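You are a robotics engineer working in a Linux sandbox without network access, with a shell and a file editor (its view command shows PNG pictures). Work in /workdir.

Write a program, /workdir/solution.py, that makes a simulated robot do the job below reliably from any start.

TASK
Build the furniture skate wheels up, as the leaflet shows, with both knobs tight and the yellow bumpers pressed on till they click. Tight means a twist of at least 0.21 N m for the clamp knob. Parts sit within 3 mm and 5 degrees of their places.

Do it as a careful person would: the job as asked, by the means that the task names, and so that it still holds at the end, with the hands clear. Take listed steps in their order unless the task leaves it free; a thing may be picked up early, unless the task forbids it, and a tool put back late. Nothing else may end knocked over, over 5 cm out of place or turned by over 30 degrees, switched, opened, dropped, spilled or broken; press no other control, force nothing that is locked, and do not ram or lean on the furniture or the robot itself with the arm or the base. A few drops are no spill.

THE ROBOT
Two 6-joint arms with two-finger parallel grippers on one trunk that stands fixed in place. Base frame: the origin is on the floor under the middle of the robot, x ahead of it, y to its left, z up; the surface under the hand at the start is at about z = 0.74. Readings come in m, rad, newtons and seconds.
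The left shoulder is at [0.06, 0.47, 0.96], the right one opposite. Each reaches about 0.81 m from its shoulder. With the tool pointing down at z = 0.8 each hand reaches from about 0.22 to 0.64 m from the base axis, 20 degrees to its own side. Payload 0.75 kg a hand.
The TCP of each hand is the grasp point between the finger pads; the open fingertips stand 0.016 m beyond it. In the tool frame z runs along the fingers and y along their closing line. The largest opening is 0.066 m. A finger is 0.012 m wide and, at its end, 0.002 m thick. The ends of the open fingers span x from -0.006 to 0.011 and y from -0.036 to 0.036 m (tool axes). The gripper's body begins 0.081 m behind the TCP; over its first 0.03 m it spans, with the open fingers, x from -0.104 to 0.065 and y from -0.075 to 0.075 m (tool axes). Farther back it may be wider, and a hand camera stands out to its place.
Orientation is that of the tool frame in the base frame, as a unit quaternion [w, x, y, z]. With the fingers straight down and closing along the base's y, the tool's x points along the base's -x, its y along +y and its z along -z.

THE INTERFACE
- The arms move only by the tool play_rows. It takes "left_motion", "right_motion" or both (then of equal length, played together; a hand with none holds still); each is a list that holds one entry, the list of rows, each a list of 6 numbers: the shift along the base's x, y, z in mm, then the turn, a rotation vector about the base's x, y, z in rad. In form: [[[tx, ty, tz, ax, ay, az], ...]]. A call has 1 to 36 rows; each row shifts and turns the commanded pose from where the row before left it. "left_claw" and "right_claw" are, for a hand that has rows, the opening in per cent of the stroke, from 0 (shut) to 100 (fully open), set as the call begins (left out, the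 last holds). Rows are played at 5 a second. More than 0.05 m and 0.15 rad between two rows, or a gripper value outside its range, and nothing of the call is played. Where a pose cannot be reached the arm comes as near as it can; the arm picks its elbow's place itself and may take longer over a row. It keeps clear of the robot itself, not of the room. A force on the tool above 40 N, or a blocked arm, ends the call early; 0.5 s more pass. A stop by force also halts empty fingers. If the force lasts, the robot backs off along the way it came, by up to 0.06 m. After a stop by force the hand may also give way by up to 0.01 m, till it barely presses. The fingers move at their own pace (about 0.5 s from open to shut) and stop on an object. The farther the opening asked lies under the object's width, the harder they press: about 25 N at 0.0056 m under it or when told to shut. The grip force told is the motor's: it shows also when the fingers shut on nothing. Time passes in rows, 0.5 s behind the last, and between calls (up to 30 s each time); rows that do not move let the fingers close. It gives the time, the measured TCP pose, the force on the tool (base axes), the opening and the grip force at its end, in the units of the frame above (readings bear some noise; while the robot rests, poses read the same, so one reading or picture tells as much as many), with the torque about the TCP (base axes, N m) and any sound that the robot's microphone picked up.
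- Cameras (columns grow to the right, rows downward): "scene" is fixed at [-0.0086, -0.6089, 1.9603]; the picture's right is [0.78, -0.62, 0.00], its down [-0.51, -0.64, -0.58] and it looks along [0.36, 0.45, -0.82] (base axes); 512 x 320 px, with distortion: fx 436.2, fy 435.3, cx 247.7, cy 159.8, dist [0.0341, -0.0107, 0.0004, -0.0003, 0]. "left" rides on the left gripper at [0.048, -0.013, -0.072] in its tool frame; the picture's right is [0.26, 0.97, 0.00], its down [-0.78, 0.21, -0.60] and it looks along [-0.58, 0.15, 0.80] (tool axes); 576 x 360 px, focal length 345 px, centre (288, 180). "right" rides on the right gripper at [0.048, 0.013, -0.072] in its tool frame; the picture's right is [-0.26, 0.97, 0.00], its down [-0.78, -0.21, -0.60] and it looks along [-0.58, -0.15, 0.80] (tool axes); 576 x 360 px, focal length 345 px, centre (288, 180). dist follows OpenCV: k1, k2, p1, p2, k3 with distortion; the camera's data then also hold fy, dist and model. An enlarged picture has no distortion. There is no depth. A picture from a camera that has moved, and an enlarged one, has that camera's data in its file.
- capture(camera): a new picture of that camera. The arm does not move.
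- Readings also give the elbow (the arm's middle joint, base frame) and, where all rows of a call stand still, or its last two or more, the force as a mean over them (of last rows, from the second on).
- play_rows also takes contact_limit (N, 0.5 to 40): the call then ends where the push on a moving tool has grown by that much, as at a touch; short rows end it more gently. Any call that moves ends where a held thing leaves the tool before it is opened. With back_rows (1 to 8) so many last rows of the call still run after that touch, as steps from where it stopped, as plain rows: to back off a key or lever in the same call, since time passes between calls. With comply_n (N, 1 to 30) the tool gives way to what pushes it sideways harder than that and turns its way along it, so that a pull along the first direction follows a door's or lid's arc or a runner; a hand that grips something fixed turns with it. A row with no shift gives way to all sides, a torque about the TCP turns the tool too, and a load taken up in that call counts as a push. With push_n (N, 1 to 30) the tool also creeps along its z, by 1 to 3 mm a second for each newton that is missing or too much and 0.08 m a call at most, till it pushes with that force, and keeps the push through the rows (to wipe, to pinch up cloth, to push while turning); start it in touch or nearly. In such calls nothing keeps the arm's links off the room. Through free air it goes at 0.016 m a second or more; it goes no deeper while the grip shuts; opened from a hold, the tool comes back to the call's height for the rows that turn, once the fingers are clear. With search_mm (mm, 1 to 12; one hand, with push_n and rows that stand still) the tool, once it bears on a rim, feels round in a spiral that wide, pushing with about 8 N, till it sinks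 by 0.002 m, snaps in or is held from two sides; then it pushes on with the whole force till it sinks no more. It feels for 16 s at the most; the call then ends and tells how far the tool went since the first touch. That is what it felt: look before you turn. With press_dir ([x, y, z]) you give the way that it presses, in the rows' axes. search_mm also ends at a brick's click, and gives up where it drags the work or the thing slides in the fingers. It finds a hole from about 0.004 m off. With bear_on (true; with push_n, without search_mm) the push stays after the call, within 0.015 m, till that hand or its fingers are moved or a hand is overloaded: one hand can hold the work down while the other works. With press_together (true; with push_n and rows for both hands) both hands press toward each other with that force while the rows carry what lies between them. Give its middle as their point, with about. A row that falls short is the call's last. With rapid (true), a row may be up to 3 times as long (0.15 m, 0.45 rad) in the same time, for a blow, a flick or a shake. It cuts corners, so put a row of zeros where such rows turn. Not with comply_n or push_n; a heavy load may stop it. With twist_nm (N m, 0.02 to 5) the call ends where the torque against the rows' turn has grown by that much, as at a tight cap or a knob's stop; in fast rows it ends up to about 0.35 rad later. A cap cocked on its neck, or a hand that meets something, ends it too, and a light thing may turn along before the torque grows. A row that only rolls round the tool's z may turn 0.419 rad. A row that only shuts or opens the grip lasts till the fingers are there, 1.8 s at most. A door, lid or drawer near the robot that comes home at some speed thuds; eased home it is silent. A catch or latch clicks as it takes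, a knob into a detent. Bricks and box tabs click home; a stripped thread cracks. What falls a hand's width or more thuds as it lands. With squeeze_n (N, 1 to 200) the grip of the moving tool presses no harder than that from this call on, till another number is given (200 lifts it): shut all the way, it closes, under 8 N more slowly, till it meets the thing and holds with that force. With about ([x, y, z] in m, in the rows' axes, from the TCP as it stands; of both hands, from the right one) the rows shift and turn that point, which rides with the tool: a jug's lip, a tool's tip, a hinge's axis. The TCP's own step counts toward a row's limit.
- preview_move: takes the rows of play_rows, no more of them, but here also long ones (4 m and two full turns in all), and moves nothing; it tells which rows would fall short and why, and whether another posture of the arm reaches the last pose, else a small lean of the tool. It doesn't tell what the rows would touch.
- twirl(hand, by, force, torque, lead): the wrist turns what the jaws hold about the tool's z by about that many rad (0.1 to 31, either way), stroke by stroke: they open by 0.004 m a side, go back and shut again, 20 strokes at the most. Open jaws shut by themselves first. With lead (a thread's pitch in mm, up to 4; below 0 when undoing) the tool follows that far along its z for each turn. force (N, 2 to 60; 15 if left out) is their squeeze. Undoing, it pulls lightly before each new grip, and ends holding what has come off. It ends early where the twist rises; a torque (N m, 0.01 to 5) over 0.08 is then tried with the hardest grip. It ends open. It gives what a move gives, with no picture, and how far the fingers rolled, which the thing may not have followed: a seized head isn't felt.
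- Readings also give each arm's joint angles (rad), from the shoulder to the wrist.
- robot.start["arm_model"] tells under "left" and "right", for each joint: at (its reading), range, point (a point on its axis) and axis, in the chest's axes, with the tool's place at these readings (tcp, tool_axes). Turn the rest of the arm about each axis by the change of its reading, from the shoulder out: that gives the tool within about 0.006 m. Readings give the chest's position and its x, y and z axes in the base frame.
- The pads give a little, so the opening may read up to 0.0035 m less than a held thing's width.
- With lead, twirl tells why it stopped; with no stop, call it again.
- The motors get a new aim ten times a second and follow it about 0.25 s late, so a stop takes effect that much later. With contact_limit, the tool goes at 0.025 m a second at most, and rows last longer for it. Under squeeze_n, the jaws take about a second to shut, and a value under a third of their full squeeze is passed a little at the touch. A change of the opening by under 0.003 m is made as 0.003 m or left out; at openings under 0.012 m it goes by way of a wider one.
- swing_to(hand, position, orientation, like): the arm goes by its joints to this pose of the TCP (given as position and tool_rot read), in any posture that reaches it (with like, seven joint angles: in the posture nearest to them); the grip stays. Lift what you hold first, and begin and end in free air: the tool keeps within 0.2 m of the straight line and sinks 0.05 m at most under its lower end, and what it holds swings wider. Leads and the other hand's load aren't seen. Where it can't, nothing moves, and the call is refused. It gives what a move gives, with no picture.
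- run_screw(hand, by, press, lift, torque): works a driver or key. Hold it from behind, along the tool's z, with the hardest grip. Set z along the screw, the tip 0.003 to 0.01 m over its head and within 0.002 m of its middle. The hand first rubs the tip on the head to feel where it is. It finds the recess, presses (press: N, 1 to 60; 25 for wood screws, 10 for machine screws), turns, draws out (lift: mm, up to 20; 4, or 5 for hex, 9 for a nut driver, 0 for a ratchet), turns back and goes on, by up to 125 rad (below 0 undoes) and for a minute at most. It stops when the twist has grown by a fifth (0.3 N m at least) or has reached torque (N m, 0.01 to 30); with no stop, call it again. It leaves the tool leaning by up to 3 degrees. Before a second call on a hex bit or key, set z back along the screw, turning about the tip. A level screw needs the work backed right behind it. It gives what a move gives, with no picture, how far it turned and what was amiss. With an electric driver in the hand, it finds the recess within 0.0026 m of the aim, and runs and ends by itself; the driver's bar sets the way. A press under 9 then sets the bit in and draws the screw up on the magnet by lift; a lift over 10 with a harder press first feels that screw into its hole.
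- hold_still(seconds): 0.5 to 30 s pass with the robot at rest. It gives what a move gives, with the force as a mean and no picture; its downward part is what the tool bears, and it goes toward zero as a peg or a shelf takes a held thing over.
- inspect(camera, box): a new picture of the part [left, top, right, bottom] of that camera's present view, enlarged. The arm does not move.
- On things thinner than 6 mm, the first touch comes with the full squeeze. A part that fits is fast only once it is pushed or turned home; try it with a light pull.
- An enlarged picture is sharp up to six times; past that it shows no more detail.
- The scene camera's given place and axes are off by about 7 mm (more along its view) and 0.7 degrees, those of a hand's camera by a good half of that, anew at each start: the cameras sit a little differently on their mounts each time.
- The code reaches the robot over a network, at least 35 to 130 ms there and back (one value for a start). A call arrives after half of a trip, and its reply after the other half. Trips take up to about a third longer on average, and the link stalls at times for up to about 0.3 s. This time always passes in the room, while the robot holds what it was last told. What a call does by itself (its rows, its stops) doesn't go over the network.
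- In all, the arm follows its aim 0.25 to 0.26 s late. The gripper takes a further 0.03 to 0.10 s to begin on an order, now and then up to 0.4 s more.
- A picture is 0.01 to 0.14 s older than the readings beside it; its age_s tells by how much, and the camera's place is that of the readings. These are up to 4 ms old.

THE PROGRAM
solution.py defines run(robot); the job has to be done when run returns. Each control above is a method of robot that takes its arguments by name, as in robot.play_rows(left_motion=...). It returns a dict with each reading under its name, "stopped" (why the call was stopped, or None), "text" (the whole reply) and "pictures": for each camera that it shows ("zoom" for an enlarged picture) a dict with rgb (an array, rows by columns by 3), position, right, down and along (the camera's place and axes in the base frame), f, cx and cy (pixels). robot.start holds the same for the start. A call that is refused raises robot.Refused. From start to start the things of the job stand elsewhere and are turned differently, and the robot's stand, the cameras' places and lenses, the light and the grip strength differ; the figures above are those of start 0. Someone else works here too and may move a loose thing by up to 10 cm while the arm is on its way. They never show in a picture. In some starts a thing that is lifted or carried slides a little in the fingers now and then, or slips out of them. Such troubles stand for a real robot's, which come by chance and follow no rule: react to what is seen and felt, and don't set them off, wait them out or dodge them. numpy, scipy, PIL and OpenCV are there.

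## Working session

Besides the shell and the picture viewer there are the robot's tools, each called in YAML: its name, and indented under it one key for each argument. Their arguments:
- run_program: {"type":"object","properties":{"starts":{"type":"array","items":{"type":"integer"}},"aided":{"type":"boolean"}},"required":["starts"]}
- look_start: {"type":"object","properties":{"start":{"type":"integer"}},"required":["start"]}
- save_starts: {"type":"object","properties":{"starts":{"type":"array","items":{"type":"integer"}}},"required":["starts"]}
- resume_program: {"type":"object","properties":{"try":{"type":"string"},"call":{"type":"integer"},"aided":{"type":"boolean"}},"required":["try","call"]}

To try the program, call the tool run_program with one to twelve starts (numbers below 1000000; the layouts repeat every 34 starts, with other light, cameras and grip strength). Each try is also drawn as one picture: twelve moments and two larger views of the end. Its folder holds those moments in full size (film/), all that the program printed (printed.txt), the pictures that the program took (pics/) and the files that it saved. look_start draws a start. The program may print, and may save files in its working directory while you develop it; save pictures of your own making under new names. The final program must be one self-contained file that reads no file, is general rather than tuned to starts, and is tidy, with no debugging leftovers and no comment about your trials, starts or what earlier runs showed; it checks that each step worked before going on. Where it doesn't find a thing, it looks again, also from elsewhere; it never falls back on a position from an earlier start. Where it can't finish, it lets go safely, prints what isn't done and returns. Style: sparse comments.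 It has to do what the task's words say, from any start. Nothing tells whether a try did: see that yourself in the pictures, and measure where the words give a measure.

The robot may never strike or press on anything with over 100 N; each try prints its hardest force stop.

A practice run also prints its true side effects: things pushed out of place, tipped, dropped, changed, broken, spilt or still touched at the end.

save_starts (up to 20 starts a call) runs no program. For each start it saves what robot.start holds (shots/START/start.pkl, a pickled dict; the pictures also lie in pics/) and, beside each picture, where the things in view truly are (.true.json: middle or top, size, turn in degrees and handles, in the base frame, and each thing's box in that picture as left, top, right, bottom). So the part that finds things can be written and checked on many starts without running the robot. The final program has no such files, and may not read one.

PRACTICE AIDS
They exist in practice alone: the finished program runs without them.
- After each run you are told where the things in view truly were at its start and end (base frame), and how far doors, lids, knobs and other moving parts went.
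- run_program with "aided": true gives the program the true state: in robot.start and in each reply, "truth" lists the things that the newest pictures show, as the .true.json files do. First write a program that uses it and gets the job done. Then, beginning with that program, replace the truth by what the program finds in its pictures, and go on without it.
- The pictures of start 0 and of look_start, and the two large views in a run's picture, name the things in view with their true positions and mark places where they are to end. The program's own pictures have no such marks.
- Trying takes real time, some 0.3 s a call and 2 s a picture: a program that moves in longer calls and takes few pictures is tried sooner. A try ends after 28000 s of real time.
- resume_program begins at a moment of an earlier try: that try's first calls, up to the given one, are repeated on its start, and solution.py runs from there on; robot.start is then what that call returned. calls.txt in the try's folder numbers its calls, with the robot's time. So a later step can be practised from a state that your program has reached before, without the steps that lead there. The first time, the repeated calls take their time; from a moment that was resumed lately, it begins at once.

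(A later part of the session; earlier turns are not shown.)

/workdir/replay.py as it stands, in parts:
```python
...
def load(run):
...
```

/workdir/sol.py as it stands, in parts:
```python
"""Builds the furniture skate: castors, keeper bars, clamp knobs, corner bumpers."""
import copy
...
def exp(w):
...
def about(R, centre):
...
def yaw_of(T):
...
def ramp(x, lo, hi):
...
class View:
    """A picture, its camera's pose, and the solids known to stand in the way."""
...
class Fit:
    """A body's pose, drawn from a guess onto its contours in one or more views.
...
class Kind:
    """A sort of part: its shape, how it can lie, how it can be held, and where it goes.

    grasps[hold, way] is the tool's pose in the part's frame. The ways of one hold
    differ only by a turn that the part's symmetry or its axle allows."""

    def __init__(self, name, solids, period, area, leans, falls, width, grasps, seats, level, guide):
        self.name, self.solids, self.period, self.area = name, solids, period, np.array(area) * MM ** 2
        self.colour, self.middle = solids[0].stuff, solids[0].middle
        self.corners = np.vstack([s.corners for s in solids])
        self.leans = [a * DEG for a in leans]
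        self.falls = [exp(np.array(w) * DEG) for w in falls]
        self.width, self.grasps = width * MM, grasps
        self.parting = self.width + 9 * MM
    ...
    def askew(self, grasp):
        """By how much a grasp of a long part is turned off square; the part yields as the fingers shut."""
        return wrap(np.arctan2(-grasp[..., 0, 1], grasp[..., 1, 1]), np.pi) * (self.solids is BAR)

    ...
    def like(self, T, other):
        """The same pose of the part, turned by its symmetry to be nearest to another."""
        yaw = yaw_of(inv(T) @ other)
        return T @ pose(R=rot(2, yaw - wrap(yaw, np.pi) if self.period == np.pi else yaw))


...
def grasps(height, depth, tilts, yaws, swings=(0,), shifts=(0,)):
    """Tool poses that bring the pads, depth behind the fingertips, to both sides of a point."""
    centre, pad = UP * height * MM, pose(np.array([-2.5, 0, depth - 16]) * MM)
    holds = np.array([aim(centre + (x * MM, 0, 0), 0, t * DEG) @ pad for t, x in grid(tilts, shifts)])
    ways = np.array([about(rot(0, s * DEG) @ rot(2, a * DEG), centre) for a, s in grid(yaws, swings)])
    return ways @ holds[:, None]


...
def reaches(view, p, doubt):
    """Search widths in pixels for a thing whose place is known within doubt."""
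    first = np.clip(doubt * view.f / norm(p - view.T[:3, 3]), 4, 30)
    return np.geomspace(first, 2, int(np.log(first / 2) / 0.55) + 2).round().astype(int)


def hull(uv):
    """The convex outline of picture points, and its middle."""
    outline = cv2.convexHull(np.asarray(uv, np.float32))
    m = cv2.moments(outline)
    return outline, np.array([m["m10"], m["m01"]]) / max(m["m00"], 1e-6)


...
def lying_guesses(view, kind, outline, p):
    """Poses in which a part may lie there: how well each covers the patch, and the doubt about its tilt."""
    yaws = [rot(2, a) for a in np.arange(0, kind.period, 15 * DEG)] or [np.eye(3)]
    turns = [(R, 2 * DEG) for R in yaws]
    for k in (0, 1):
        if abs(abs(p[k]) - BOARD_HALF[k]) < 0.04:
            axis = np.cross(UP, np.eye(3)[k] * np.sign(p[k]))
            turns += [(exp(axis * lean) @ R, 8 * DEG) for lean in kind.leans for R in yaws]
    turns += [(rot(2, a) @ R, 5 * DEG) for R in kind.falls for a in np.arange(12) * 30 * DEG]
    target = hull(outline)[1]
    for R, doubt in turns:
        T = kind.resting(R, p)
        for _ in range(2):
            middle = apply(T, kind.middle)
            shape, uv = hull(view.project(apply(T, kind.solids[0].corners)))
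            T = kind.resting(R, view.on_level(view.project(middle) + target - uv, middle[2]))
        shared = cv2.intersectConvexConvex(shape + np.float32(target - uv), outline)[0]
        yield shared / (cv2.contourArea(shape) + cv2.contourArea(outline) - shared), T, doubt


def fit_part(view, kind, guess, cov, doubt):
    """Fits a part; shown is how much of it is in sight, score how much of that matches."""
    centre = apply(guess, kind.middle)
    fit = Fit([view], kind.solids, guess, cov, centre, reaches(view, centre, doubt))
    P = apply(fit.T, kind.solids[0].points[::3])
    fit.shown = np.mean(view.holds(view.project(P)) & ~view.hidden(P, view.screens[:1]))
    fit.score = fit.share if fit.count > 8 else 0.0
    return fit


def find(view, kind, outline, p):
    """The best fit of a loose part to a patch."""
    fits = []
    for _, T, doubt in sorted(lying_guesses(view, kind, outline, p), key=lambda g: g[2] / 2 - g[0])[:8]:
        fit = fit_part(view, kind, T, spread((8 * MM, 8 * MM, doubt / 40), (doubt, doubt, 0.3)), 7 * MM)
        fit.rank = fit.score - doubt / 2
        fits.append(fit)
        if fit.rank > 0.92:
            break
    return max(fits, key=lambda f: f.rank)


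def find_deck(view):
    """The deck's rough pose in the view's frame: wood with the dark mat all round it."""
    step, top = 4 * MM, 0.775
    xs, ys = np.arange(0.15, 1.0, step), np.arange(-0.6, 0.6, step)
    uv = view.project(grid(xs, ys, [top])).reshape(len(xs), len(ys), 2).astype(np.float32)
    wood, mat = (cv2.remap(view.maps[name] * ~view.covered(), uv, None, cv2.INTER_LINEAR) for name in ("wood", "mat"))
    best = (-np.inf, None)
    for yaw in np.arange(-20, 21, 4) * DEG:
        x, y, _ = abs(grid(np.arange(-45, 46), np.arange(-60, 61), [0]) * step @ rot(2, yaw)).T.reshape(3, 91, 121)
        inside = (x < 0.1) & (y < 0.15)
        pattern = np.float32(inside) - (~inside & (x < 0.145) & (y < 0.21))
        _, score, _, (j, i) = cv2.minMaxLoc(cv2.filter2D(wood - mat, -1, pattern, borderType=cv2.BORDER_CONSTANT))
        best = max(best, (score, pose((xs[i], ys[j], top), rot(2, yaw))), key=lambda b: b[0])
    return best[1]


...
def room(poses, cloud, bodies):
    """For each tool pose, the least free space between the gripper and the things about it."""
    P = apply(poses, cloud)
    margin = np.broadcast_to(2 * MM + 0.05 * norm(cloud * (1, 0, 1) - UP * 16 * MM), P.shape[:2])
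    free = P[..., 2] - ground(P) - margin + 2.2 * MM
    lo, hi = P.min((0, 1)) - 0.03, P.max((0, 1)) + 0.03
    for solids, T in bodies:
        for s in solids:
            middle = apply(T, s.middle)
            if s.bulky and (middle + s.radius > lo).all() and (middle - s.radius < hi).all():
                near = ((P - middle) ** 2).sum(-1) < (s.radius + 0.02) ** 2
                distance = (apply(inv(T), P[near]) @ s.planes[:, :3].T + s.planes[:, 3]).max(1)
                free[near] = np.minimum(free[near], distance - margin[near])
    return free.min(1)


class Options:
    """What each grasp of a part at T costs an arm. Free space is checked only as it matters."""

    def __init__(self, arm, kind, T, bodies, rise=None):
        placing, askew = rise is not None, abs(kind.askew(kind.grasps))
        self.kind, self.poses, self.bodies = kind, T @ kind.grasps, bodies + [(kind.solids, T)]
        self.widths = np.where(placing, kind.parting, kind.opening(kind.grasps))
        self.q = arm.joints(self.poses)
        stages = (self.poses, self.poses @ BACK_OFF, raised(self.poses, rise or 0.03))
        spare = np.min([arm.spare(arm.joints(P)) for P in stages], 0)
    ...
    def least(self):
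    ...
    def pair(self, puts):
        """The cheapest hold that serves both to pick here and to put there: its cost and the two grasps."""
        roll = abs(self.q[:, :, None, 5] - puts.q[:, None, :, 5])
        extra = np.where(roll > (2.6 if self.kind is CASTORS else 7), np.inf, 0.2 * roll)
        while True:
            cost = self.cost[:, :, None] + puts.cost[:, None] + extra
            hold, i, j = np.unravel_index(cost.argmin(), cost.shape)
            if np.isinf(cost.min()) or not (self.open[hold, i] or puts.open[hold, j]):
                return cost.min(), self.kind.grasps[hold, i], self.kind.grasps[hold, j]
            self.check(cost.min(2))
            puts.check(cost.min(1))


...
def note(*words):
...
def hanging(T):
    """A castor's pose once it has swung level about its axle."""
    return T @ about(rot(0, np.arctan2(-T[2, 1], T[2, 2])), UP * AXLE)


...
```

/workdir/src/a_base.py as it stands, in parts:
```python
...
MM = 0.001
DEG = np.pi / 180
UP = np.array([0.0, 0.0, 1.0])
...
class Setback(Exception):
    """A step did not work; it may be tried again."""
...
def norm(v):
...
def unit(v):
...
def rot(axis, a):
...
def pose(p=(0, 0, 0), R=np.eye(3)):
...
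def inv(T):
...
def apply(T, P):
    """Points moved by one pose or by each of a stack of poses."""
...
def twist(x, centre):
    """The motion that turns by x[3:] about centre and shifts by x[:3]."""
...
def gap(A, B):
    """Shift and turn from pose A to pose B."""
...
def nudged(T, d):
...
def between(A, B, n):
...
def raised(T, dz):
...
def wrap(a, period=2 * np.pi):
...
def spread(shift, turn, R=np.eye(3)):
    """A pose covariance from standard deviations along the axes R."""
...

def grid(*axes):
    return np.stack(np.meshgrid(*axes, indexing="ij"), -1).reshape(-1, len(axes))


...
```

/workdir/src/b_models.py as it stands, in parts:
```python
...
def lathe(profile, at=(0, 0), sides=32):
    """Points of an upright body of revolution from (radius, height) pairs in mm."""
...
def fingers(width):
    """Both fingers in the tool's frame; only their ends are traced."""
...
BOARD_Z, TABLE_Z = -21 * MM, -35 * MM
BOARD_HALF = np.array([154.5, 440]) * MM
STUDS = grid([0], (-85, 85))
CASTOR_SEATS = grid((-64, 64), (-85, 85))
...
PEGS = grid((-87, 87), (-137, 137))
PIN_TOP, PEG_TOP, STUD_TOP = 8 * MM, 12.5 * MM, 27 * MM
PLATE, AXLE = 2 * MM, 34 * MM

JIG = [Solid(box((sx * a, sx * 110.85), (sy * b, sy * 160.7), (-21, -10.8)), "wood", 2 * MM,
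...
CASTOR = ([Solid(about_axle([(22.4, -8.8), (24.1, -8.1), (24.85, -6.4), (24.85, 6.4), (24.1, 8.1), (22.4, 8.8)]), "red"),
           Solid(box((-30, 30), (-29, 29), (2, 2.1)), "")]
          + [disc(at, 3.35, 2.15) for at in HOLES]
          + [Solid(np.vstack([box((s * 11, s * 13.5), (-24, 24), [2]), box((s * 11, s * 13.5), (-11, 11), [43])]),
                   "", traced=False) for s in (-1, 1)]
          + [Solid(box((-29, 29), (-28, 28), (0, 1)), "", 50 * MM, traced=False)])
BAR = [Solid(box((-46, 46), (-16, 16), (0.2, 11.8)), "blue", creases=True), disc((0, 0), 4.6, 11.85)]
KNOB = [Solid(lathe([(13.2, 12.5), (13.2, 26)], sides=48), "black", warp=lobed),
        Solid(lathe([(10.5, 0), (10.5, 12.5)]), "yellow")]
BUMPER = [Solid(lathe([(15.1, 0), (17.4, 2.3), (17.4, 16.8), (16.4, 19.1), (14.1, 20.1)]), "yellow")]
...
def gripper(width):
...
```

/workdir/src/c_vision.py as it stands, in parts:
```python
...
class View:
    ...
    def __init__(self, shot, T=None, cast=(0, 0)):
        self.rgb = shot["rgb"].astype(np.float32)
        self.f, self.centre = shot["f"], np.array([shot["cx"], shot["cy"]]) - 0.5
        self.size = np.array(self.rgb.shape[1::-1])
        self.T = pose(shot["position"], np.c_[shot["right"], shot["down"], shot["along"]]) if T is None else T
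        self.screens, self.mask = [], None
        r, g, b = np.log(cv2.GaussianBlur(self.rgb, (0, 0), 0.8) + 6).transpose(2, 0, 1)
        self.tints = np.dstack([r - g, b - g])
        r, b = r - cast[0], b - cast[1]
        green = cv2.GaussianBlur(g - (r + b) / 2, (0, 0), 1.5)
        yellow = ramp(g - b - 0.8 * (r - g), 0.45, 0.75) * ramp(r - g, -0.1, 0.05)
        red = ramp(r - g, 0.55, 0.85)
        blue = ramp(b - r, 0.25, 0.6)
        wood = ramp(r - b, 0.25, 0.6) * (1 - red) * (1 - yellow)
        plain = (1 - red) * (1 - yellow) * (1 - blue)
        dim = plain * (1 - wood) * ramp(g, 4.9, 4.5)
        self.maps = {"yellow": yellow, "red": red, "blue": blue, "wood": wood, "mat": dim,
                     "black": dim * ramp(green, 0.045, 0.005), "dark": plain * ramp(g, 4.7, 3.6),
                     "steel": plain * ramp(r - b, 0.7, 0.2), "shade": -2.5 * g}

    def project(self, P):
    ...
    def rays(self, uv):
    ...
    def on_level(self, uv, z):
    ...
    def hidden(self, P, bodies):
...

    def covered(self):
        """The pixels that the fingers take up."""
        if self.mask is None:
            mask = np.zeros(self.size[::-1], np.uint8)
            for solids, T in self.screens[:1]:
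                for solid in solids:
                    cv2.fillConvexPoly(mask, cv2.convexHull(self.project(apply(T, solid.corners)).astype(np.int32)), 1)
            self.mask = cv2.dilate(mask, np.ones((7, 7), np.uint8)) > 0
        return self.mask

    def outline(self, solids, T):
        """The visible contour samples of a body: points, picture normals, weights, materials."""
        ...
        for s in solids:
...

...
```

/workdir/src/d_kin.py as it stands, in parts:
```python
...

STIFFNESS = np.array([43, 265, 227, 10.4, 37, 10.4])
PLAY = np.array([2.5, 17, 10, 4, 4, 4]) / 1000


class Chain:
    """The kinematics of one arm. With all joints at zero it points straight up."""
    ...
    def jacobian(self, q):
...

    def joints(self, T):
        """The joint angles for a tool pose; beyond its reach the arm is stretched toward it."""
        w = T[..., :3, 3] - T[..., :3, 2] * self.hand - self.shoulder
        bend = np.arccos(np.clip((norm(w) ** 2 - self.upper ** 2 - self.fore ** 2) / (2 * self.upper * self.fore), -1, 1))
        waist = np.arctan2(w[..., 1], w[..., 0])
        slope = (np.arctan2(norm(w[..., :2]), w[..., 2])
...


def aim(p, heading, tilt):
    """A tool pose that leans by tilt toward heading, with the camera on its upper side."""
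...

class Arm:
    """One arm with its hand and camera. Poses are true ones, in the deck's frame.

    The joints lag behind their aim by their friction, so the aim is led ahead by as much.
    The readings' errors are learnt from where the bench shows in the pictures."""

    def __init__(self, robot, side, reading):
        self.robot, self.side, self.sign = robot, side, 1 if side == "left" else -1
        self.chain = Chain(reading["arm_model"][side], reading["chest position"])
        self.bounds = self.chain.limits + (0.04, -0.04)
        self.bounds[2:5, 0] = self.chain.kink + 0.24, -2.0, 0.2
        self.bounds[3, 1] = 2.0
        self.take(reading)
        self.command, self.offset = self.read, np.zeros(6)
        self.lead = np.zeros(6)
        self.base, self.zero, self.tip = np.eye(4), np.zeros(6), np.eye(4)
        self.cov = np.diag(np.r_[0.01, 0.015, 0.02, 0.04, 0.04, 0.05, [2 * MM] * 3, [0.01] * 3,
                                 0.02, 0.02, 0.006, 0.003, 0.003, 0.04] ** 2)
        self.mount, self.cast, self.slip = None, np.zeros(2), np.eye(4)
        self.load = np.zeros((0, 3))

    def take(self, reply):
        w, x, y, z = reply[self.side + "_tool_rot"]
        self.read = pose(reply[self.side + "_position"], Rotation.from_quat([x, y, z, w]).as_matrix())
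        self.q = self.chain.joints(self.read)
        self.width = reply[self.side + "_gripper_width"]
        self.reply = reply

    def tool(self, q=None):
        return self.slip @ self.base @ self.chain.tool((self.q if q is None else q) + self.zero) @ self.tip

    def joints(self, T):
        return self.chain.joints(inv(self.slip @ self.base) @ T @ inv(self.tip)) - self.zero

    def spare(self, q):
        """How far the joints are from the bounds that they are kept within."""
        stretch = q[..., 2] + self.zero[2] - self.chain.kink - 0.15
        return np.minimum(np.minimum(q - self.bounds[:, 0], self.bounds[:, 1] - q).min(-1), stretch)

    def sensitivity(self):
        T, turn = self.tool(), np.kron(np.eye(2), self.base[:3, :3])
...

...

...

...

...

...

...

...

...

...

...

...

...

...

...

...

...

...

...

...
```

```bash
cd /workdir; cp -r src src_old1; python3 - <<'E'
s=open('src/d_kin.py').read()
s=s.replace('''STIFFNESS = np.array([43, 265, 227, 10.4, 37, 10.4])
PLAY = np.array([2.5, 17, 10, 4, 4, 4]) / 1000
''','''STIFFNESS = np.array([43, 265, 227, 10.4, 37, 10.4])
PLAY = np.array([2, 15, 9, 4, 4.5, 4]) / 1000
NIMBLE = np.array([1, 0, 0, 0.4, 1, 0])
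DOWNWARD = np.r_[-UP, 0, 0, 0]
''')
s=s.replace('''    def joints(self, T):
        """The joint angles for a tool pose; beyond its reach the arm is stretched toward it."""
        w = T[..., :3, 3] - T[..., :3, 2] * self.hand - self.shoulder
        bend = np.arccos(np.clip((norm(w) ** 2 - self.upper ** 2 - self.fore ** 2) / (2 * self.upper * self.fore), -1, 1))
''','''    def joints(self, T, least_bend=0.22):
        """The joint angles for a tool pose; beyond its reach the arm is stretched toward it."""
        w = T[..., :3, 3] - T[..., :3, 2] * self.hand - self.shoulder
        cosine = (norm(w) ** 2 - self.upper ** 2 - self.fore ** 2) / (2 * self.upper * self.fore)
        bend = np.arccos(np.clip(cosine, -1, np.cos(least_bend)))
''')
a=s.index('class Arm:')
s=s[:a]+'''class Arm:
    """One arm with its hand and camera. Poses are true ones, in the deck's frame.

    The joints lag behind their aim by their friction, so the aim is led ahead by as much.
    The readings' errors are learnt from where the bench shows in the pictures."""

    def __init__(self, robot, side):
        self.robot, self.side, self.sign = robot, side, 1 if side == "left" else -1
        self.chain = Chain(robot.start["arm_model"][side], robot.start["chest position"])
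        self.bounds = self.chain.limits + (0.04, -0.04)
        self.bounds[2:5, 0] = -np.inf, -2.0, 0.2
        self.bounds[3, 1] = 2.0
        self.sounds = ""
        self.take(robot.start)
        plumb = pose(self.read[:3, 3], rot(1, np.pi))
        self.command = plumb if norm(gap(self.read, plumb)) < 4 * DEG else self.read
        self.offset, self.lead = np.zeros(6), np.zeros(6)
        self.base, self.zero, self.tip = np.eye(4), np.zeros(6), np.eye(4)
        self.cov = np.diag(np.r_[0.01, 0.015, 0.02, 0.04, 0.04, 0.05, [2 * MM] * 3, [0.01] * 3,
                                 0.02, 0.02, 0.006, 0.003, 0.003, 0.04] ** 2)
        self.mount, self.cast, self.slip = None, np.zeros(2), np.eye(4)
        self.held = None

    # ---- where it is

    def take(self, reply):
        w, x, y, z = reply[self.side + "_tool_rot"]
        self.read = pose(reply[self.side + "_position"], Rotation.from_quat([x, y, z, w]).as_matrix())
        self.q = self.chain.joints(self.read, 0)
        self.width = reply[self.side + "_gripper_width"]
        self.roll_torque = -self.read[:3, 2] @ reply[self.side + "_wrist_torque"]
        self.sounds += "".join(line for line in reply["text"].splitlines() if line.startswith("heard"))
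        return reply

    def tool(self, q=None):
        return self.slip @ self.base @ self.chain.tool((self.q if q is None else q) + self.zero) @ self.tip

    def joints(self, T):
        return self.chain.joints(inv(self.slip @ self.base) @ T @ inv(self.tip)) - self.zero

    def bend(self, q):
        return q[..., 2] + self.zero[2] - self.chain.kink

    def spare(self, q):
        """How far the joints are from the bounds that they are kept within."""
        return np.minimum(np.minimum(q - self.bounds[:, 0], self.bounds[:, 1] - q).min(-1), self.bend(q) - 0.3)

    def sensitivity(self):
        T, turn = self.tool(), np.kron(np.eye(2), self.base[:3, :3])
        return np.c_[turn @ self.chain.jacobian(self.q + self.zero), np.kron(np.eye(2), T[:3, :3]), lever(T[:3, 3])]

    def doubt(self):
        B = self.sensitivity()
        return B @ self.cov @ B.T + spread(1.3 * MM, 0.009)

    def learn(self, T, cov):
        """Takes in the tool's pose as seen; what the model can't explain is kept as slip."""
        self.slip = np.eye(4)
        B, S = self.sensitivity(), self.doubt()
        gain = self.cov @ B.T @ inv(S)
        x = gain @ gap(self.tool(), T)
        self.cov = self.cov - gain @ (S - cov) @ gain.T
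        self.zero, self.tip = self.zero + x[:6], self.tip @ twist(x[6:12], np.zeros(3))
        self.base = twist(x[12:], np.zeros(3)) @ self.base
        self.slip = T @ inv(self.tool())

    # ---- moving

    def send(self, goals, may_stop=False, **options):
        """Plays commanded poses as rows; tells whether they were stopped."""
        rows, last = [], self.command
        for goal in goals:
            row, last = gap(last, goal), goal
            n = int(max(norm(row[:3]) / 0.049, norm(row[3:]) / 0.148)) + 1
            rows += [row * (1000, 1000, 1000, 1, 1, 1) / n] * n
        for batch in np.array_split(np.array(rows), (len(rows) + 35) // 36):
            reply = self.take(self.robot.play_rows(**{self.side + "_motion": [batch.tolist()]}, **options))
            if reply["stopped"]:
                self.lead, self.command = np.zeros(6), self.read
                if may_stop:
                    return True
                raise Setback(reply["stopped"])
        self.command = last
        return False

    def claw(self, width):
        return {self.side + "_claw": float(np.clip(width / 0.066 * 100, 0, 100))}

    def grip(self, width, squeeze=200):
        self.send([self.command], True, squeeze_n=squeeze, **self.claw(width))
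        return self.width

    def rest(self, seconds):
        self.take(self.robot.hold_still(seconds=seconds))

    def note_lag(self):
        lag = gap(self.chain.tool(self.q + self.lead * PLAY), self.command)
        if norm(lag[:3]) > 45 * MM or norm(lag[3:]) > 12 * DEG:
            self.lead, self.offset = np.zeros(6), np.zeros(6)
            raise Setback("the %s arm did not get where it was sent" % self.side)
        self.offset = np.clip(lag, -np.repeat((0.02, 0.07), 3), np.repeat((0.02, 0.07), 3))

    def follow(self, path, touching=False, push=0, **options):
        """Plays joint positions, bent by as much as the joints give when they push down with a force.

        In free air, what is left of the lag is learnt."""
        goals = []
        for before, q, force in zip(np.vstack([self.q, path]), path, np.broadcast_to(push, len(path))):
            self.lead = np.clip(self.lead + (q - before) / 0.002, -1, 1)
            give = force * DOWNWARD @ self.chain.jacobian(q) / STIFFNESS
            goals.append(nudged(self.chain.tool(q + self.lead * PLAY + give), self.offset))
        stopped = self.send(goals, **options)
        if not (stopped or touching):
            self.note_lag()
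        return stopped

    def trace(self, path, speed, **options):
        """Follows a dense joint path, eased at both ends; speed is in m per row."""
        tools = self.chain.tool(path)
        d = gap(tools[:-1], tools[1:])
        effort = np.max([norm(d[:, :3]) / speed, norm(d[:, 3:]) / 0.135, abs(np.diff(path, axis=0)).max(1) / 0.25], 0)
        s = np.r_[0, np.cumsum(effort + 1e-9)]
        for n in range(1, 400):
            pace = np.minimum(np.minimum((np.arange(n) + 1) / 1.7, (n - np.arange(n)) / 2.8), 1)
            if pace.sum() >= s[-1]:
                break
        at = np.cumsum(pace) / pace.sum() * s[-1]
        return self.follow(np.stack([np.interp(at, s, q) for q in path.T], 1), **options)

    def bounded(self, path):
        return np.clip(path, *(self.bounds + (-0.03, 0.03)).T)

    def posture(self, poses):
        """The joint path through poses, from the present joint angles on."""
        return np.vstack([self.q, self.bounded(np.unwrap(np.vstack([self.q, self.joints(poses)]), axis=0)[1:])])

    def line(self, T, speed=20 * MM, **options):
        return self.trace(self.posture(between(self.tool(), T, 12)[1:]), speed, **options)

    def descend(self, T):
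        """Comes down to T from a fixed height, so that the joints lag alike each time."""
        heights = np.array([40, 40, 31, 21, 13, 6, 2, 0]) * MM
        if self.tool()[2, 3] < T[2, 3] + 25 * MM:
            self.line(raised(self.tool(), T[2, 3] + 25 * MM - self.tool()[2, 3]), 12 * MM, touching=True)
        self.follow(self.posture(raised(T, heights))[1:])

    def steer(self, point, shift, touching=False):
        """Shifts a point of the hand a little; sideways this takes the waist and wrist alone, which lag least."""
        J, turn = self.chain.jacobian(self.q), self.base[:3, :3].T
        moves = (lever(turn @ (point - self.tool()[:3, 3])) @ J)[:3]
        side, shift = moves[:2] * NIMBLE, turn @ shift
        dq = NIMBLE * (side.T @ np.linalg.solve(side @ side.T + 3e-4 * np.eye(2), shift[:2]))
        if abs(dq[0]) > 0.0005:
            dq[0], self.lead[0] = dq[0] + (np.sign(dq[0]) - self.lead[0]) * PLAY[0], np.sign(dq[0])
        goal = nudged(raised(self.command, shift[2] - moves[2] @ dq), J @ dq)
        self.send(between(self.command, goal, 2)[1:])
        if not touching:
            self.note_lag()

    def ease(self, T):
        """Steers down to T from just above it."""
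        for _ in range(4):
            miss = gap(self.tool(), T)[:3]
            if norm(miss[:2]) < 1.3 * MM and miss[2] > -1.2 * MM:
                break
            self.steer(self.tool()[:3, 3], np.r_[0.8 * miss[:2], np.clip(miss[2], -6 * MM, 0)], True)
        note("eased", self, T)

    def travel(self, T, **options):
        """Goes up, over everything on the bench, and down to T."""
        cloud = gripper(self.width)
        if self.held:
            cloud = np.vstack([cloud, apply(self.held.grip, self.held.kind.corners)])

        def lifted(poses):
            return raised(poses, np.maximum(CLEAR - apply(poses, cloud)[..., 2].min(-1), 0))

        self.slip = np.eye(4)
        up = self.posture(between(self.tool(), lifted(self.tool()), 6))
        down = np.unwrap(self.bounded(self.joints(between(T, lifted(T), 6))), axis=0)[::-1]
        across = np.linspace(up[-1], down[0], 40)
        across = across + wrap(self.joints(lifted(self.tool(across))) - across)
        self.trace(np.vstack([up, self.bounded(across), down]), 38 * MM, **options)

    # ---- its camera

    def overview(self, p, height):
        """A pose from which the camera looks down on p."""
        to = p[:2] - apply(self.base, self.chain.shoulder)[:2]
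        poses = aim(np.r_[p[:2], height - 0.085], np.arctan2(to[1], to[0]) + self.sign * 0.4, 35 * DEG)
        poses = pose(np.outer(np.arange(30) * -0.01, np.r_[unit(to), 0])) @ poses
        return poses[np.argmax(self.spare(self.joints(poses)) > 0.02)]

    def shoot(self):
        return self.robot.capture(camera=self.side)["pictures"][self.side]

    def view(self, shot):
        self.slip = np.eye(4)
        view = View(shot, self.tool() @ self.mount, self.cast)
        view.screens = [(fingers(self.width + 0.5 * MM), self.tool())]
        return view

    def calibrate(self, shot):
        """Finds the camera's place on the hand from the fingers in a picture."""
        view, pair = View(shot), fingers(self.width)
        fit = max((Fit([view], pair, self.read @ pose(UP * dz), spread(4 * MM, 0.004), view.T[:3, 3], (24, 12, 8, 5, 3))
                   for dz in (0, 5 * MM, -5 * MM)), key=lambda f: f.count)
        self.mount = inv(fit.T if fit.share > 0.4 else self.read) @ view.T
        note("mount", self.side, fit.share)
        return fit.share > 0.6
'''
open('src/d_kin.py','w').write(s)
s=open('src/a_base.py').read()
s=s.replace('''def grid(*axes):''','''def lever(arm):
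    """Carries a shift and turn over to a point that lies arm farther on."""
    L = np.eye(6)
    L[:3, 3:] = np.cross(np.eye(3), arm).T
    return L


def grid(*axes):''')
open('src/a_base.py','w').write(s)
s=open('src/b_models.py').read()
s=s.replace('''PIN_TOP, PEG_TOP, STUD_TOP = 8 * MM, 12.5 * MM, 27 * MM
PLATE, AXLE = 2 * MM, 34 * MM
''','''AXLE, CLEAR = 34 * MM, 72 * MM
''')
open('src/b_models.py','w').write(s)
E
python3 - <<'E'
import sys; sys.path.insert(0,'/workdir')
import replay
log=replay.load('010_start1')
for i,(n,k,r) in enumerate(log):
    if 'heard' in r['text']: print(i,repr([l for l in r['text'].split('\n') if 'heard' in l]),[a for a in r if a not in('text',) and not a.startswith(('left','right'))])
print(repr(log[4][2]['text'])[:300], log[4][2].keys()); print('text' in log[0][2])
E
```

```text
134 ['heard: snap'] ['stopped', 'time', 'chest position', 'chest axes', 'heard', 'pictures']
'taken' dict_keys(['stopped', 'text', 'taken', 'pictures'])
True
```

```bash
cd /workdir; python3 - <<'E'
s=open('src/d_kin.py').read()
s=s.replace('''self.sounds += "".join(line for line in reply["text"].splitlines() if line.startswith("heard"))''','''self.sounds += str(reply.get("heard", ""))''')
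open('src/d_kin.py','w').write(s)
E
cat > src/e_find.py <<'E'


# ---------------------------------------------------------------- parts

PAD = np.array([2.5, 0, 10]) * MM


class Kind:
    """A sort of part: its shape, how it can lie, how it can be held, and where it goes.

    grasps[hold, way] is the tool's pose in the part's frame. The ways of one hold
    differ only by a turn that the part's symmetry or its axle allows.
    The part meets its pins at guide over its seat and sinks by itself to within rest of it."""

    def __init__(self, name, solids, period, area, falls, width, grasps, places, level, guide, rest):
        self.name, self.solids, self.period, self.area = name, solids, period, np.array(area) * MM ** 2
        self.colour, self.middle = solids[0].stuff, solids[0].middle
        self.corners = np.vstack([s.corners for s in solids])
        self.skin = np.vstack([self.corners[::2]] + [s.points[::4] for s in solids if s.bulky])
        self.radius = norm(self.corners[:, :2]).max()
        self.falls = [exp(np.array(w) * DEG) for w in falls]
        self.width, self.grasps = width * MM, grasps
        self.seats = [pose(np.r_[at, level] * MM) for at in places]
        self.guide, self.rest = guide * MM, rest * MM

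    def resting(self, R, at):
        """Its pose when it is turned by R and let down with its coloured middle over a point, and the level it meets."""
        T = pose((at - R @ self.middle) * (1, 1, 0), R)
        P = apply(T, self.skin)
        level = ground(P)
        depth = level - P[..., 2]
        return raised(T, depth.max(-1)), np.take_along_axis(level, depth.argmax(-1)[..., None], -1)[..., 0]

    def stances(self, R, at):
        """The poses in which it may lie over a point, level or propped on a step, and the doubt about their tilt."""
        T, level = self.resting(R, at)
        yield T, 1.5 * DEG
        for out in np.array([(1, 0, 0), (-1, 0, 0), (0, 1, 0), (0, -1, 0)]):
            if ground(at + out * 8 * MM) < level <= ground(at - out * self.radius):
                poses, levels = self.resting(exp(np.outer(np.arange(3, 52, 3) * DEG, np.cross(UP, out))) @ R, at)
                if (levels < level).any():
                    yield poses[np.argmax(levels < level)], 4 * DEG

    def askew(self, grasp):
        """By how much a grasp of a long part is turned off square; the part yields as the fingers shut."""
        return wrap(np.arctan2(-grasp[..., 0, 1], grasp[..., 1, 1]), np.pi) * (self.solids is BAR)

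    def span(self, grasp):
        return np.where(abs(grasp[..., 2, 1]) > 0.95, self.corners[:, 2].max(), self.width)

    def opening(self, grasp, placing=False):
        return np.minimum(self.span(grasp) + (10 if placing else 18) * MM + 0.03 * abs(self.askew(grasp)), 66 * MM)

    def like(self, T, other):
        """The same pose of the part, turned by its symmetry to be nearest to another."""
        yaw = yaw_of(inv(T) @ other)
        return T @ pose(R=rot(2, yaw - wrap(yaw, np.pi) if self.period == np.pi else yaw))

    def miss(self, T, goal):
        return gap(self.like(T, goal), goal)


def ground(P):
    x, y = abs(P[..., 0]), abs(P[..., 1])
    return np.where((x < 0.1) & (y < 0.15), 0, np.where((x < BOARD_HALF[0]) & (y < BOARD_HALF[1]), BOARD_Z, TABLE_Z))


def grasps(height, depth, tilts, yaws, swings=(0,), shifts=(0,), rolls=(0,)):
    """Tool poses that bring the pads, depth behind the fingertips, to both sides of a point."""
    centre, pad = UP * height * MM, pose((-PAD[0], 0, (depth - 16) * MM))
    holds = np.array([aim(centre + (x * MM, 0, 0), 0, t * DEG) @ pose(R=rot(2, r * DEG)) @ pad
                      for t, x, r in grid(tilts, shifts, rolls)])
    ways = np.array([about(rot(0, s * DEG) @ rot(2, a * DEG), centre) for a, s in grid(yaws, swings)])
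    return ways @ holds[:, None]


def round_grasps(height, depth, half):
    """Holds across a round part, and the two by its end faces."""
    yaws = np.arange(0, 360, 15)
    return np.vstack([grasps(height, depth, np.arange(-180, 180, 5), yaws), grasps(half, 6, [90], yaws, rolls=(90, -90))])


TILTS = np.arange(-65, 66, 5)
CASTORS = Kind("castor", CASTOR, np.pi, (300, 2600), [(0, 111, 0), (97, 0, 0)], 50,
               grasps(34, 10, TILTS, (0, 180), np.arange(-60, 61, 20)), CASTOR_SEATS, 0, 8, 0)
BARS = Kind("keeper bar", BAR, np.pi, (900, 4500), [], 32,
            grasps(8, 4, TILTS, grid((0, 180), (0, -20, 20, -35, 35)).sum(1), shifts=(-8, 0, 8)), STUDS, 3, 23.5, 0)
KNOBS = Kind("clamp knob", KNOB, np.pi / 3, (250, 1500), [(0, 92, 0), (0, 180, 0)], 31,
             round_grasps(20, 6, 13), STUDS, 15, 11.5, 7)
BUMPERS = Kind("bumper", BUMPER, 0, (450, 1700), [(0, 90, 0)], 35, round_grasps(11, 5.5, 10), PEGS, 0, 12.5, 3)
KINDS = (CASTORS, BARS, KNOBS, BUMPERS)


class Part:
    """A part's pose, its seat once it is fitted, and its pose in the hand while it is held."""

    def __init__(self, kind, T):
        self.kind, self.T, self.seat, self.grip, self.checked = kind, T, None, None, False

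    @property
    def middle(self):
        return apply(self.T, self.kind.middle)

    def sits(self, seat, slack=0.0):
        """Whether it is at a seat, or no more than slack above it."""
        miss = self.kind.miss(self.T, seat)
        lean = 4 * DEG if self.kind.period == np.pi else 10 * DEG
        return norm(miss[:2]) < 2.5 * MM + slack / 10 and -miss[2] < 2.3 * MM + slack and norm(miss[3:]) < lean


def hanging(T):
    """A castor's pose once it has swung level about its axle."""
    return T @ about(rot(0, np.arctan2(-T[2, 1], T[2, 2])), UP * AXLE)


# ---------------------------------------------------------------- finding things

def reaches(view, p, doubt):
    """Search widths in pixels for a thing whose place is known within doubt."""
    first = np.clip(doubt * view.f / norm(p - view.T[:3, 3]), 4, 30)
    return np.geomspace(first, 2, int(np.log(first / 2) / 0.55) + 2).round().astype(int)


def hull(uv):
    """The convex outline of picture points, and its middle."""
    outline = cv2.convexHull(np.asarray(uv, np.float32))
    m = cv2.moments(outline)
    return outline, np.array([m["m10"], m["m01"]]) / max(m["m00"], 1e-6)


def patches(view, kind, known):
    """The outlines and places of the patches that have the kind's colour and size and are none of the known parts."""
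    mask = (view.maps[kind.colour] > 0.5) & ~view.covered(view.screens[:1] + [(kind.solids[:1], p.T) for p in known])
    mask = cv2.morphologyEx(mask.astype(np.uint8), cv2.MORPH_OPEN, np.ones((5, 5), np.uint8))
    for contour in cv2.findContours(mask, cv2.RETR_EXTERNAL, cv2.CHAIN_APPROX_SIMPLE)[0]:
        outline, uv = hull(contour)
        p = view.on_level(uv, ground(view.on_level(uv, kind.middle[2])) + kind.middle[2])
        area = cv2.contourArea(outline) * ((p - view.T[:3, 3]) @ view.T[:3, 2] / view.f) ** 2 / norm(view.rays(uv))
        if kind.area[0] < area < kind.area[1] and -0.4 < p[0] < 0.25 and abs(p[1]) < 0.62:
            yield outline, p


def lying_guesses(view, kind, outline, p):
    """Poses in which a part may lie there: how well each covers the patch, and the doubt about its tilt."""
    turns = [(rot(2, a), 0) for a in np.arange(0, kind.period or 0.1, 15 * DEG)]
    turns += [(rot(2, a) @ R, 2 * DEG) for R in kind.falls for a in np.arange(18) * 20 * DEG]
    target = hull(outline)[1]

    def recentred(T):
        middle = apply(T, kind.middle)
        shape, uv = hull(view.project(apply(T, kind.solids[0].corners)))
        return shape + np.float32(target - uv), view.on_level(view.project(middle) + target - uv, middle[2])

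    for R, rarity in turns:
        for T, doubt in kind.stances(R, recentred(kind.resting(R, p)[0])[1]):
            shape, middle = recentred(T)
            shared = cv2.intersectConvexConvex(shape, outline)[0]
            overlap = shared / (cv2.contourArea(shape) + cv2.contourArea(outline) - shared)
            yield overlap, pose(middle - apply(T, kind.middle)) @ T, doubt + rarity


def fit_part(view, kind, guess, cov, doubt):
    """Fits a part; shown is how much of it is in sight, score how much of that matches."""
    centre = apply(guess, kind.middle)
    fit = Fit([view], kind.solids, guess, cov, centre, reaches(view, centre, doubt))
    P = apply(fit.T, kind.solids[0].points[::3])
    fit.shown = np.mean(view.holds(view.project(P)) & ~view.hidden(P, view.screens[:1]))
    fit.score = fit.share if fit.count > 8 else 0.0
    return fit


def best_fit(view, kind, guesses, shift):
    """The best fit from a list of poses with the doubt about their tilt; the doubtful ones count less."""
    fits = []
    for T, doubt in guesses:
        cov = spread((shift, shift, doubt / 35), (doubt, doubt, 40 * shift)) + view.doubt_at(apply(T, kind.middle))
        fit = fit_part(view, kind, T, cov, max(shift, 6 * MM))
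        fit.rank = fit.score - doubt / 2
        fits.append(fit)
        if fit.rank > 0.94:
            break
    return max(fits, key=lambda f: f.rank)


def find(view, kind, outline, p):
    """The best fit of a loose part to a patch."""
    guesses = [g[1:] for g in sorted(lying_guesses(view, kind, outline, p), key=lambda g: g[2] / 2 - g[0])[:8]]
    fit = best_fit(view, kind, guesses, 8 * MM)
    if fit.score < 0.75 and norm(p[:2] / (0.125, 0.175)) < 1.4:
        propped = best_fit(view, kind, [(raised(T, 5 * MM), 14 * DEG) for T, _ in guesses[:4]], 8 * MM)
        fit = max(fit, propped, key=lambda f: f.rank)
    return fit


def refind(view, kind, T):
    """The best fit of a part that was seen at T before."""
    up = T[:3, 2]
    tilt = min([np.eye(3)] + kind.falls, key=lambda R: abs(R[2, 2] - up[2]))[2]
    turn = Rotation.align_vectors([UP], [T[:3, :3] @ tilt])[0].as_matrix()
    guesses = [(T, 2 * DEG)] + list(kind.stances(turn @ T[:3, :3], apply(T, kind.middle))) + [(T, 8 * DEG)]
    return best_fit(view, kind, guesses, 4 * MM)


def hollow_face(view, T):
    """Which end of a bumper is turned to the camera (1 top, -1 underside, 0 neither), and whether it shows a hole."""
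    facing = unit(view.T[:3, 3] - apply(T, BUMPERS.middle)) @ T[:3, 2]
    P = apply(T, lathe([(r, 20 * (facing > 0)) for r in (1, 2.5, 10, 12)], sides=12))
    uv = view.project(P)
    if abs(facing) < 0.45 or not view.holds(uv).all() or view.hidden(P[:24], view.screens).any():
        return 0, False
    u, v = uv.round().astype(int).T
    light = view.rgb[v, u, :2].sum(1)
    note("face", facing, np.median(light[:24]) / np.median(light[24:]))
    return int(np.sign(facing)), np.median(light[:24]) < 0.8 * np.median(light[24:])


def find_deck(view):
    """The deck's rough pose in the view's frame: wood with the dark mat all round it."""
    step, top = 4 * MM, 0.775
    xs, ys = np.arange(0.15, 1.0, step), np.arange(-0.6, 0.6, step)
    uv = view.project(grid(xs, ys, [top])).reshape(len(xs), len(ys), 2).astype(np.float32)
    free = ~view.covered(view.screens[:1])
    wood, mat = (cv2.remap(view.maps[name] * free, uv, None, cv2.INTER_LINEAR) for name in ("wood", "mat"))
    best = (-np.inf, None)
    for yaw in np.arange(-20, 21, 4) * DEG:
        x, y, _ = abs(grid(np.arange(-45, 46), np.arange(-60, 61), [0]) * step @ rot(2, yaw)).T.reshape(3, 91, 121)
        inside = (x < 0.1) & (y < 0.15)
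        pattern = np.float32(inside) - (~inside & (x < 0.145) & (y < 0.21))
        _, score, _, (j, i) = cv2.minMaxLoc(cv2.filter2D(wood - mat, -1, pattern, borderType=cv2.BORDER_CONSTANT))
        best = max(best, (score, pose((xs[i], ys[j], top), rot(2, yaw))), key=lambda b: b[0])
    return best[1]


# ---------------------------------------------------------------- choosing grasps

BACK_OFF = pose(np.array([15, 0, -55]) * MM)


def room(poses, cloud, bodies):
    """For each tool pose, the least free space between the gripper and the things about it."""
    P = apply(poses, cloud)
    margin = np.broadcast_to(2 * MM + 0.05 * norm(cloud * (1, 0, 1) - UP * 16 * MM), P.shape[:2])
    free = P[..., 2] - ground(P) - margin + 2.2 * MM
    lo, hi = P.min((0, 1)) - 0.03, P.max((0, 1)) + 0.03
    for solids, T in bodies:
        for s in solids:
            middle = apply(T, s.middle)
            if s.bulky and (middle + s.radius > lo).all() and (middle - s.radius < hi).all():
                near = ((P - middle) ** 2).sum(-1) < (s.radius + 0.02) ** 2
                distance = (apply(inv(T), P[near]) @ s.planes[:, :3].T + s.planes[:, 3]).max(1)
                free[near] = np.minimum(free[near], distance - margin[near])
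    return free.min(1)


class Options:
    """What each grasp of a part at T costs an arm. Free space is checked only as it matters."""

    def __init__(self, arm, kind, T, bodies, placing=False, guide=0.0):
        askew = abs(kind.askew(kind.grasps))
        self.kind, self.poses, self.bodies = kind, T @ kind.grasps, bodies
        self.own = [(kind.solids, T)]
        self.widths = kind.opening(kind.grasps, placing)
        self.q = arm.joints(self.poses)
        stages = (self.poses, self.poses @ BACK_OFF, raised(self.poses, guide + 0.015))
        spare = np.min([arm.spare(arm.joints(P)) for P in stages], 0)
        up = self.poses[..., 2, :3]
        sight, slant, lean = np.arccos(np.clip([-up @ arm.mount[:3, 2], up[..., 1], -up[..., 2]], -1, 1)) / DEG
        cost = (ramp(spare, 0.15, 0) ** 2 + (sight / 70) ** 2 + ((slant - 90) / 35) ** 2 + (lean / 60) ** 2 + 4 * askew
                + (1.2 if guide else 0.5) * ramp(arm.bend(self.q), 1.0, 0.3) ** 2 + (guide > 0) * 2.5 * ramp(sight, 30, 60))
        self.open = (spare > 0) & (lean < 67) & ~(placing & (askew > 0.1))
        self.cost = np.where(self.open, cost, np.inf)

    def check(self, rank):
        chosen = self.open & (rank <= np.sort(np.where(self.open, rank, np.inf), None)[30]) & np.isfinite(rank)
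        if chosen.any():
            cloud, bodies = np.array([gripper(w) for w in self.widths[chosen]]), self.bodies + self.own
            free = np.minimum(*(room(self.poses[chosen] @ T, cloud, bodies) for T in (np.eye(4), BACK_OFF)))
            self.cost[chosen] += np.where(free > -1.5 * MM, ramp(free, 2 * MM, 0) / 2 + 3 * ramp(free, 0, -1.5 * MM), np.inf)
            self.open &= ~chosen

    def least(self):
        while self.open.flat[self.cost.argmin()]:
            self.check(self.cost)
        return self.cost.min()

    def pair(self, puts):
        """The cheapest hold that serves both to pick here and to put there: its cost and the two grasps."""
        extra = 0.15 * abs(self.q[:, :, None, 5] - puts.q[:, None, :, 5])
        while True:
            cost = self.cost[:, :, None] + puts.cost[:, None] + extra
            hold, i, j = np.unravel_index(cost.argmin(), cost.shape)
            if np.isinf(cost.min()) or not (self.open[hold, i] or puts.open[hold, j]):
                return cost.min(), self.kind.grasps[hold, i], self.kind.grasps[hold, j]
            self.check(cost.min(2))
            puts.check(cost.min(1))
E
python3 - <<'E'
s=open('/workdir/src/c_vision.py').read()
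a=s.index('    def covered(self):'); b=s.index('    def outline(self')
s=s[:a]+'''    def covered(self, bodies):
        """The pixels that some bodies take up."""
        mask = np.zeros(self.size[::-1], np.uint8)
        for solids, T in bodies:
            for solid in solids:
                P = apply(T, solid.corners)
                if (apply(inv(self.T), P)[:, 2] > 0).any():
                    cv2.fillConvexPoly(mask, cv2.convexHull(self.project(P).astype(np.int32)), 1)
        return cv2.dilate(mask, np.ones((7, 7), np.uint8)) > 0

    def doubt_at(self, p):
        L = lever(p - self.pivot)
        return L @ self.cov @ L.T

'''+s[b:]
s=s.replace('''        self.screens, self.mask = [], None
''','''        self.screens, self.pivot, self.cov = [], self.T[:3, 3], np.zeros((6, 6))
''')
open('/workdir/src/c_vision.py','w').write(s)
E
```

```text
(no output)
```

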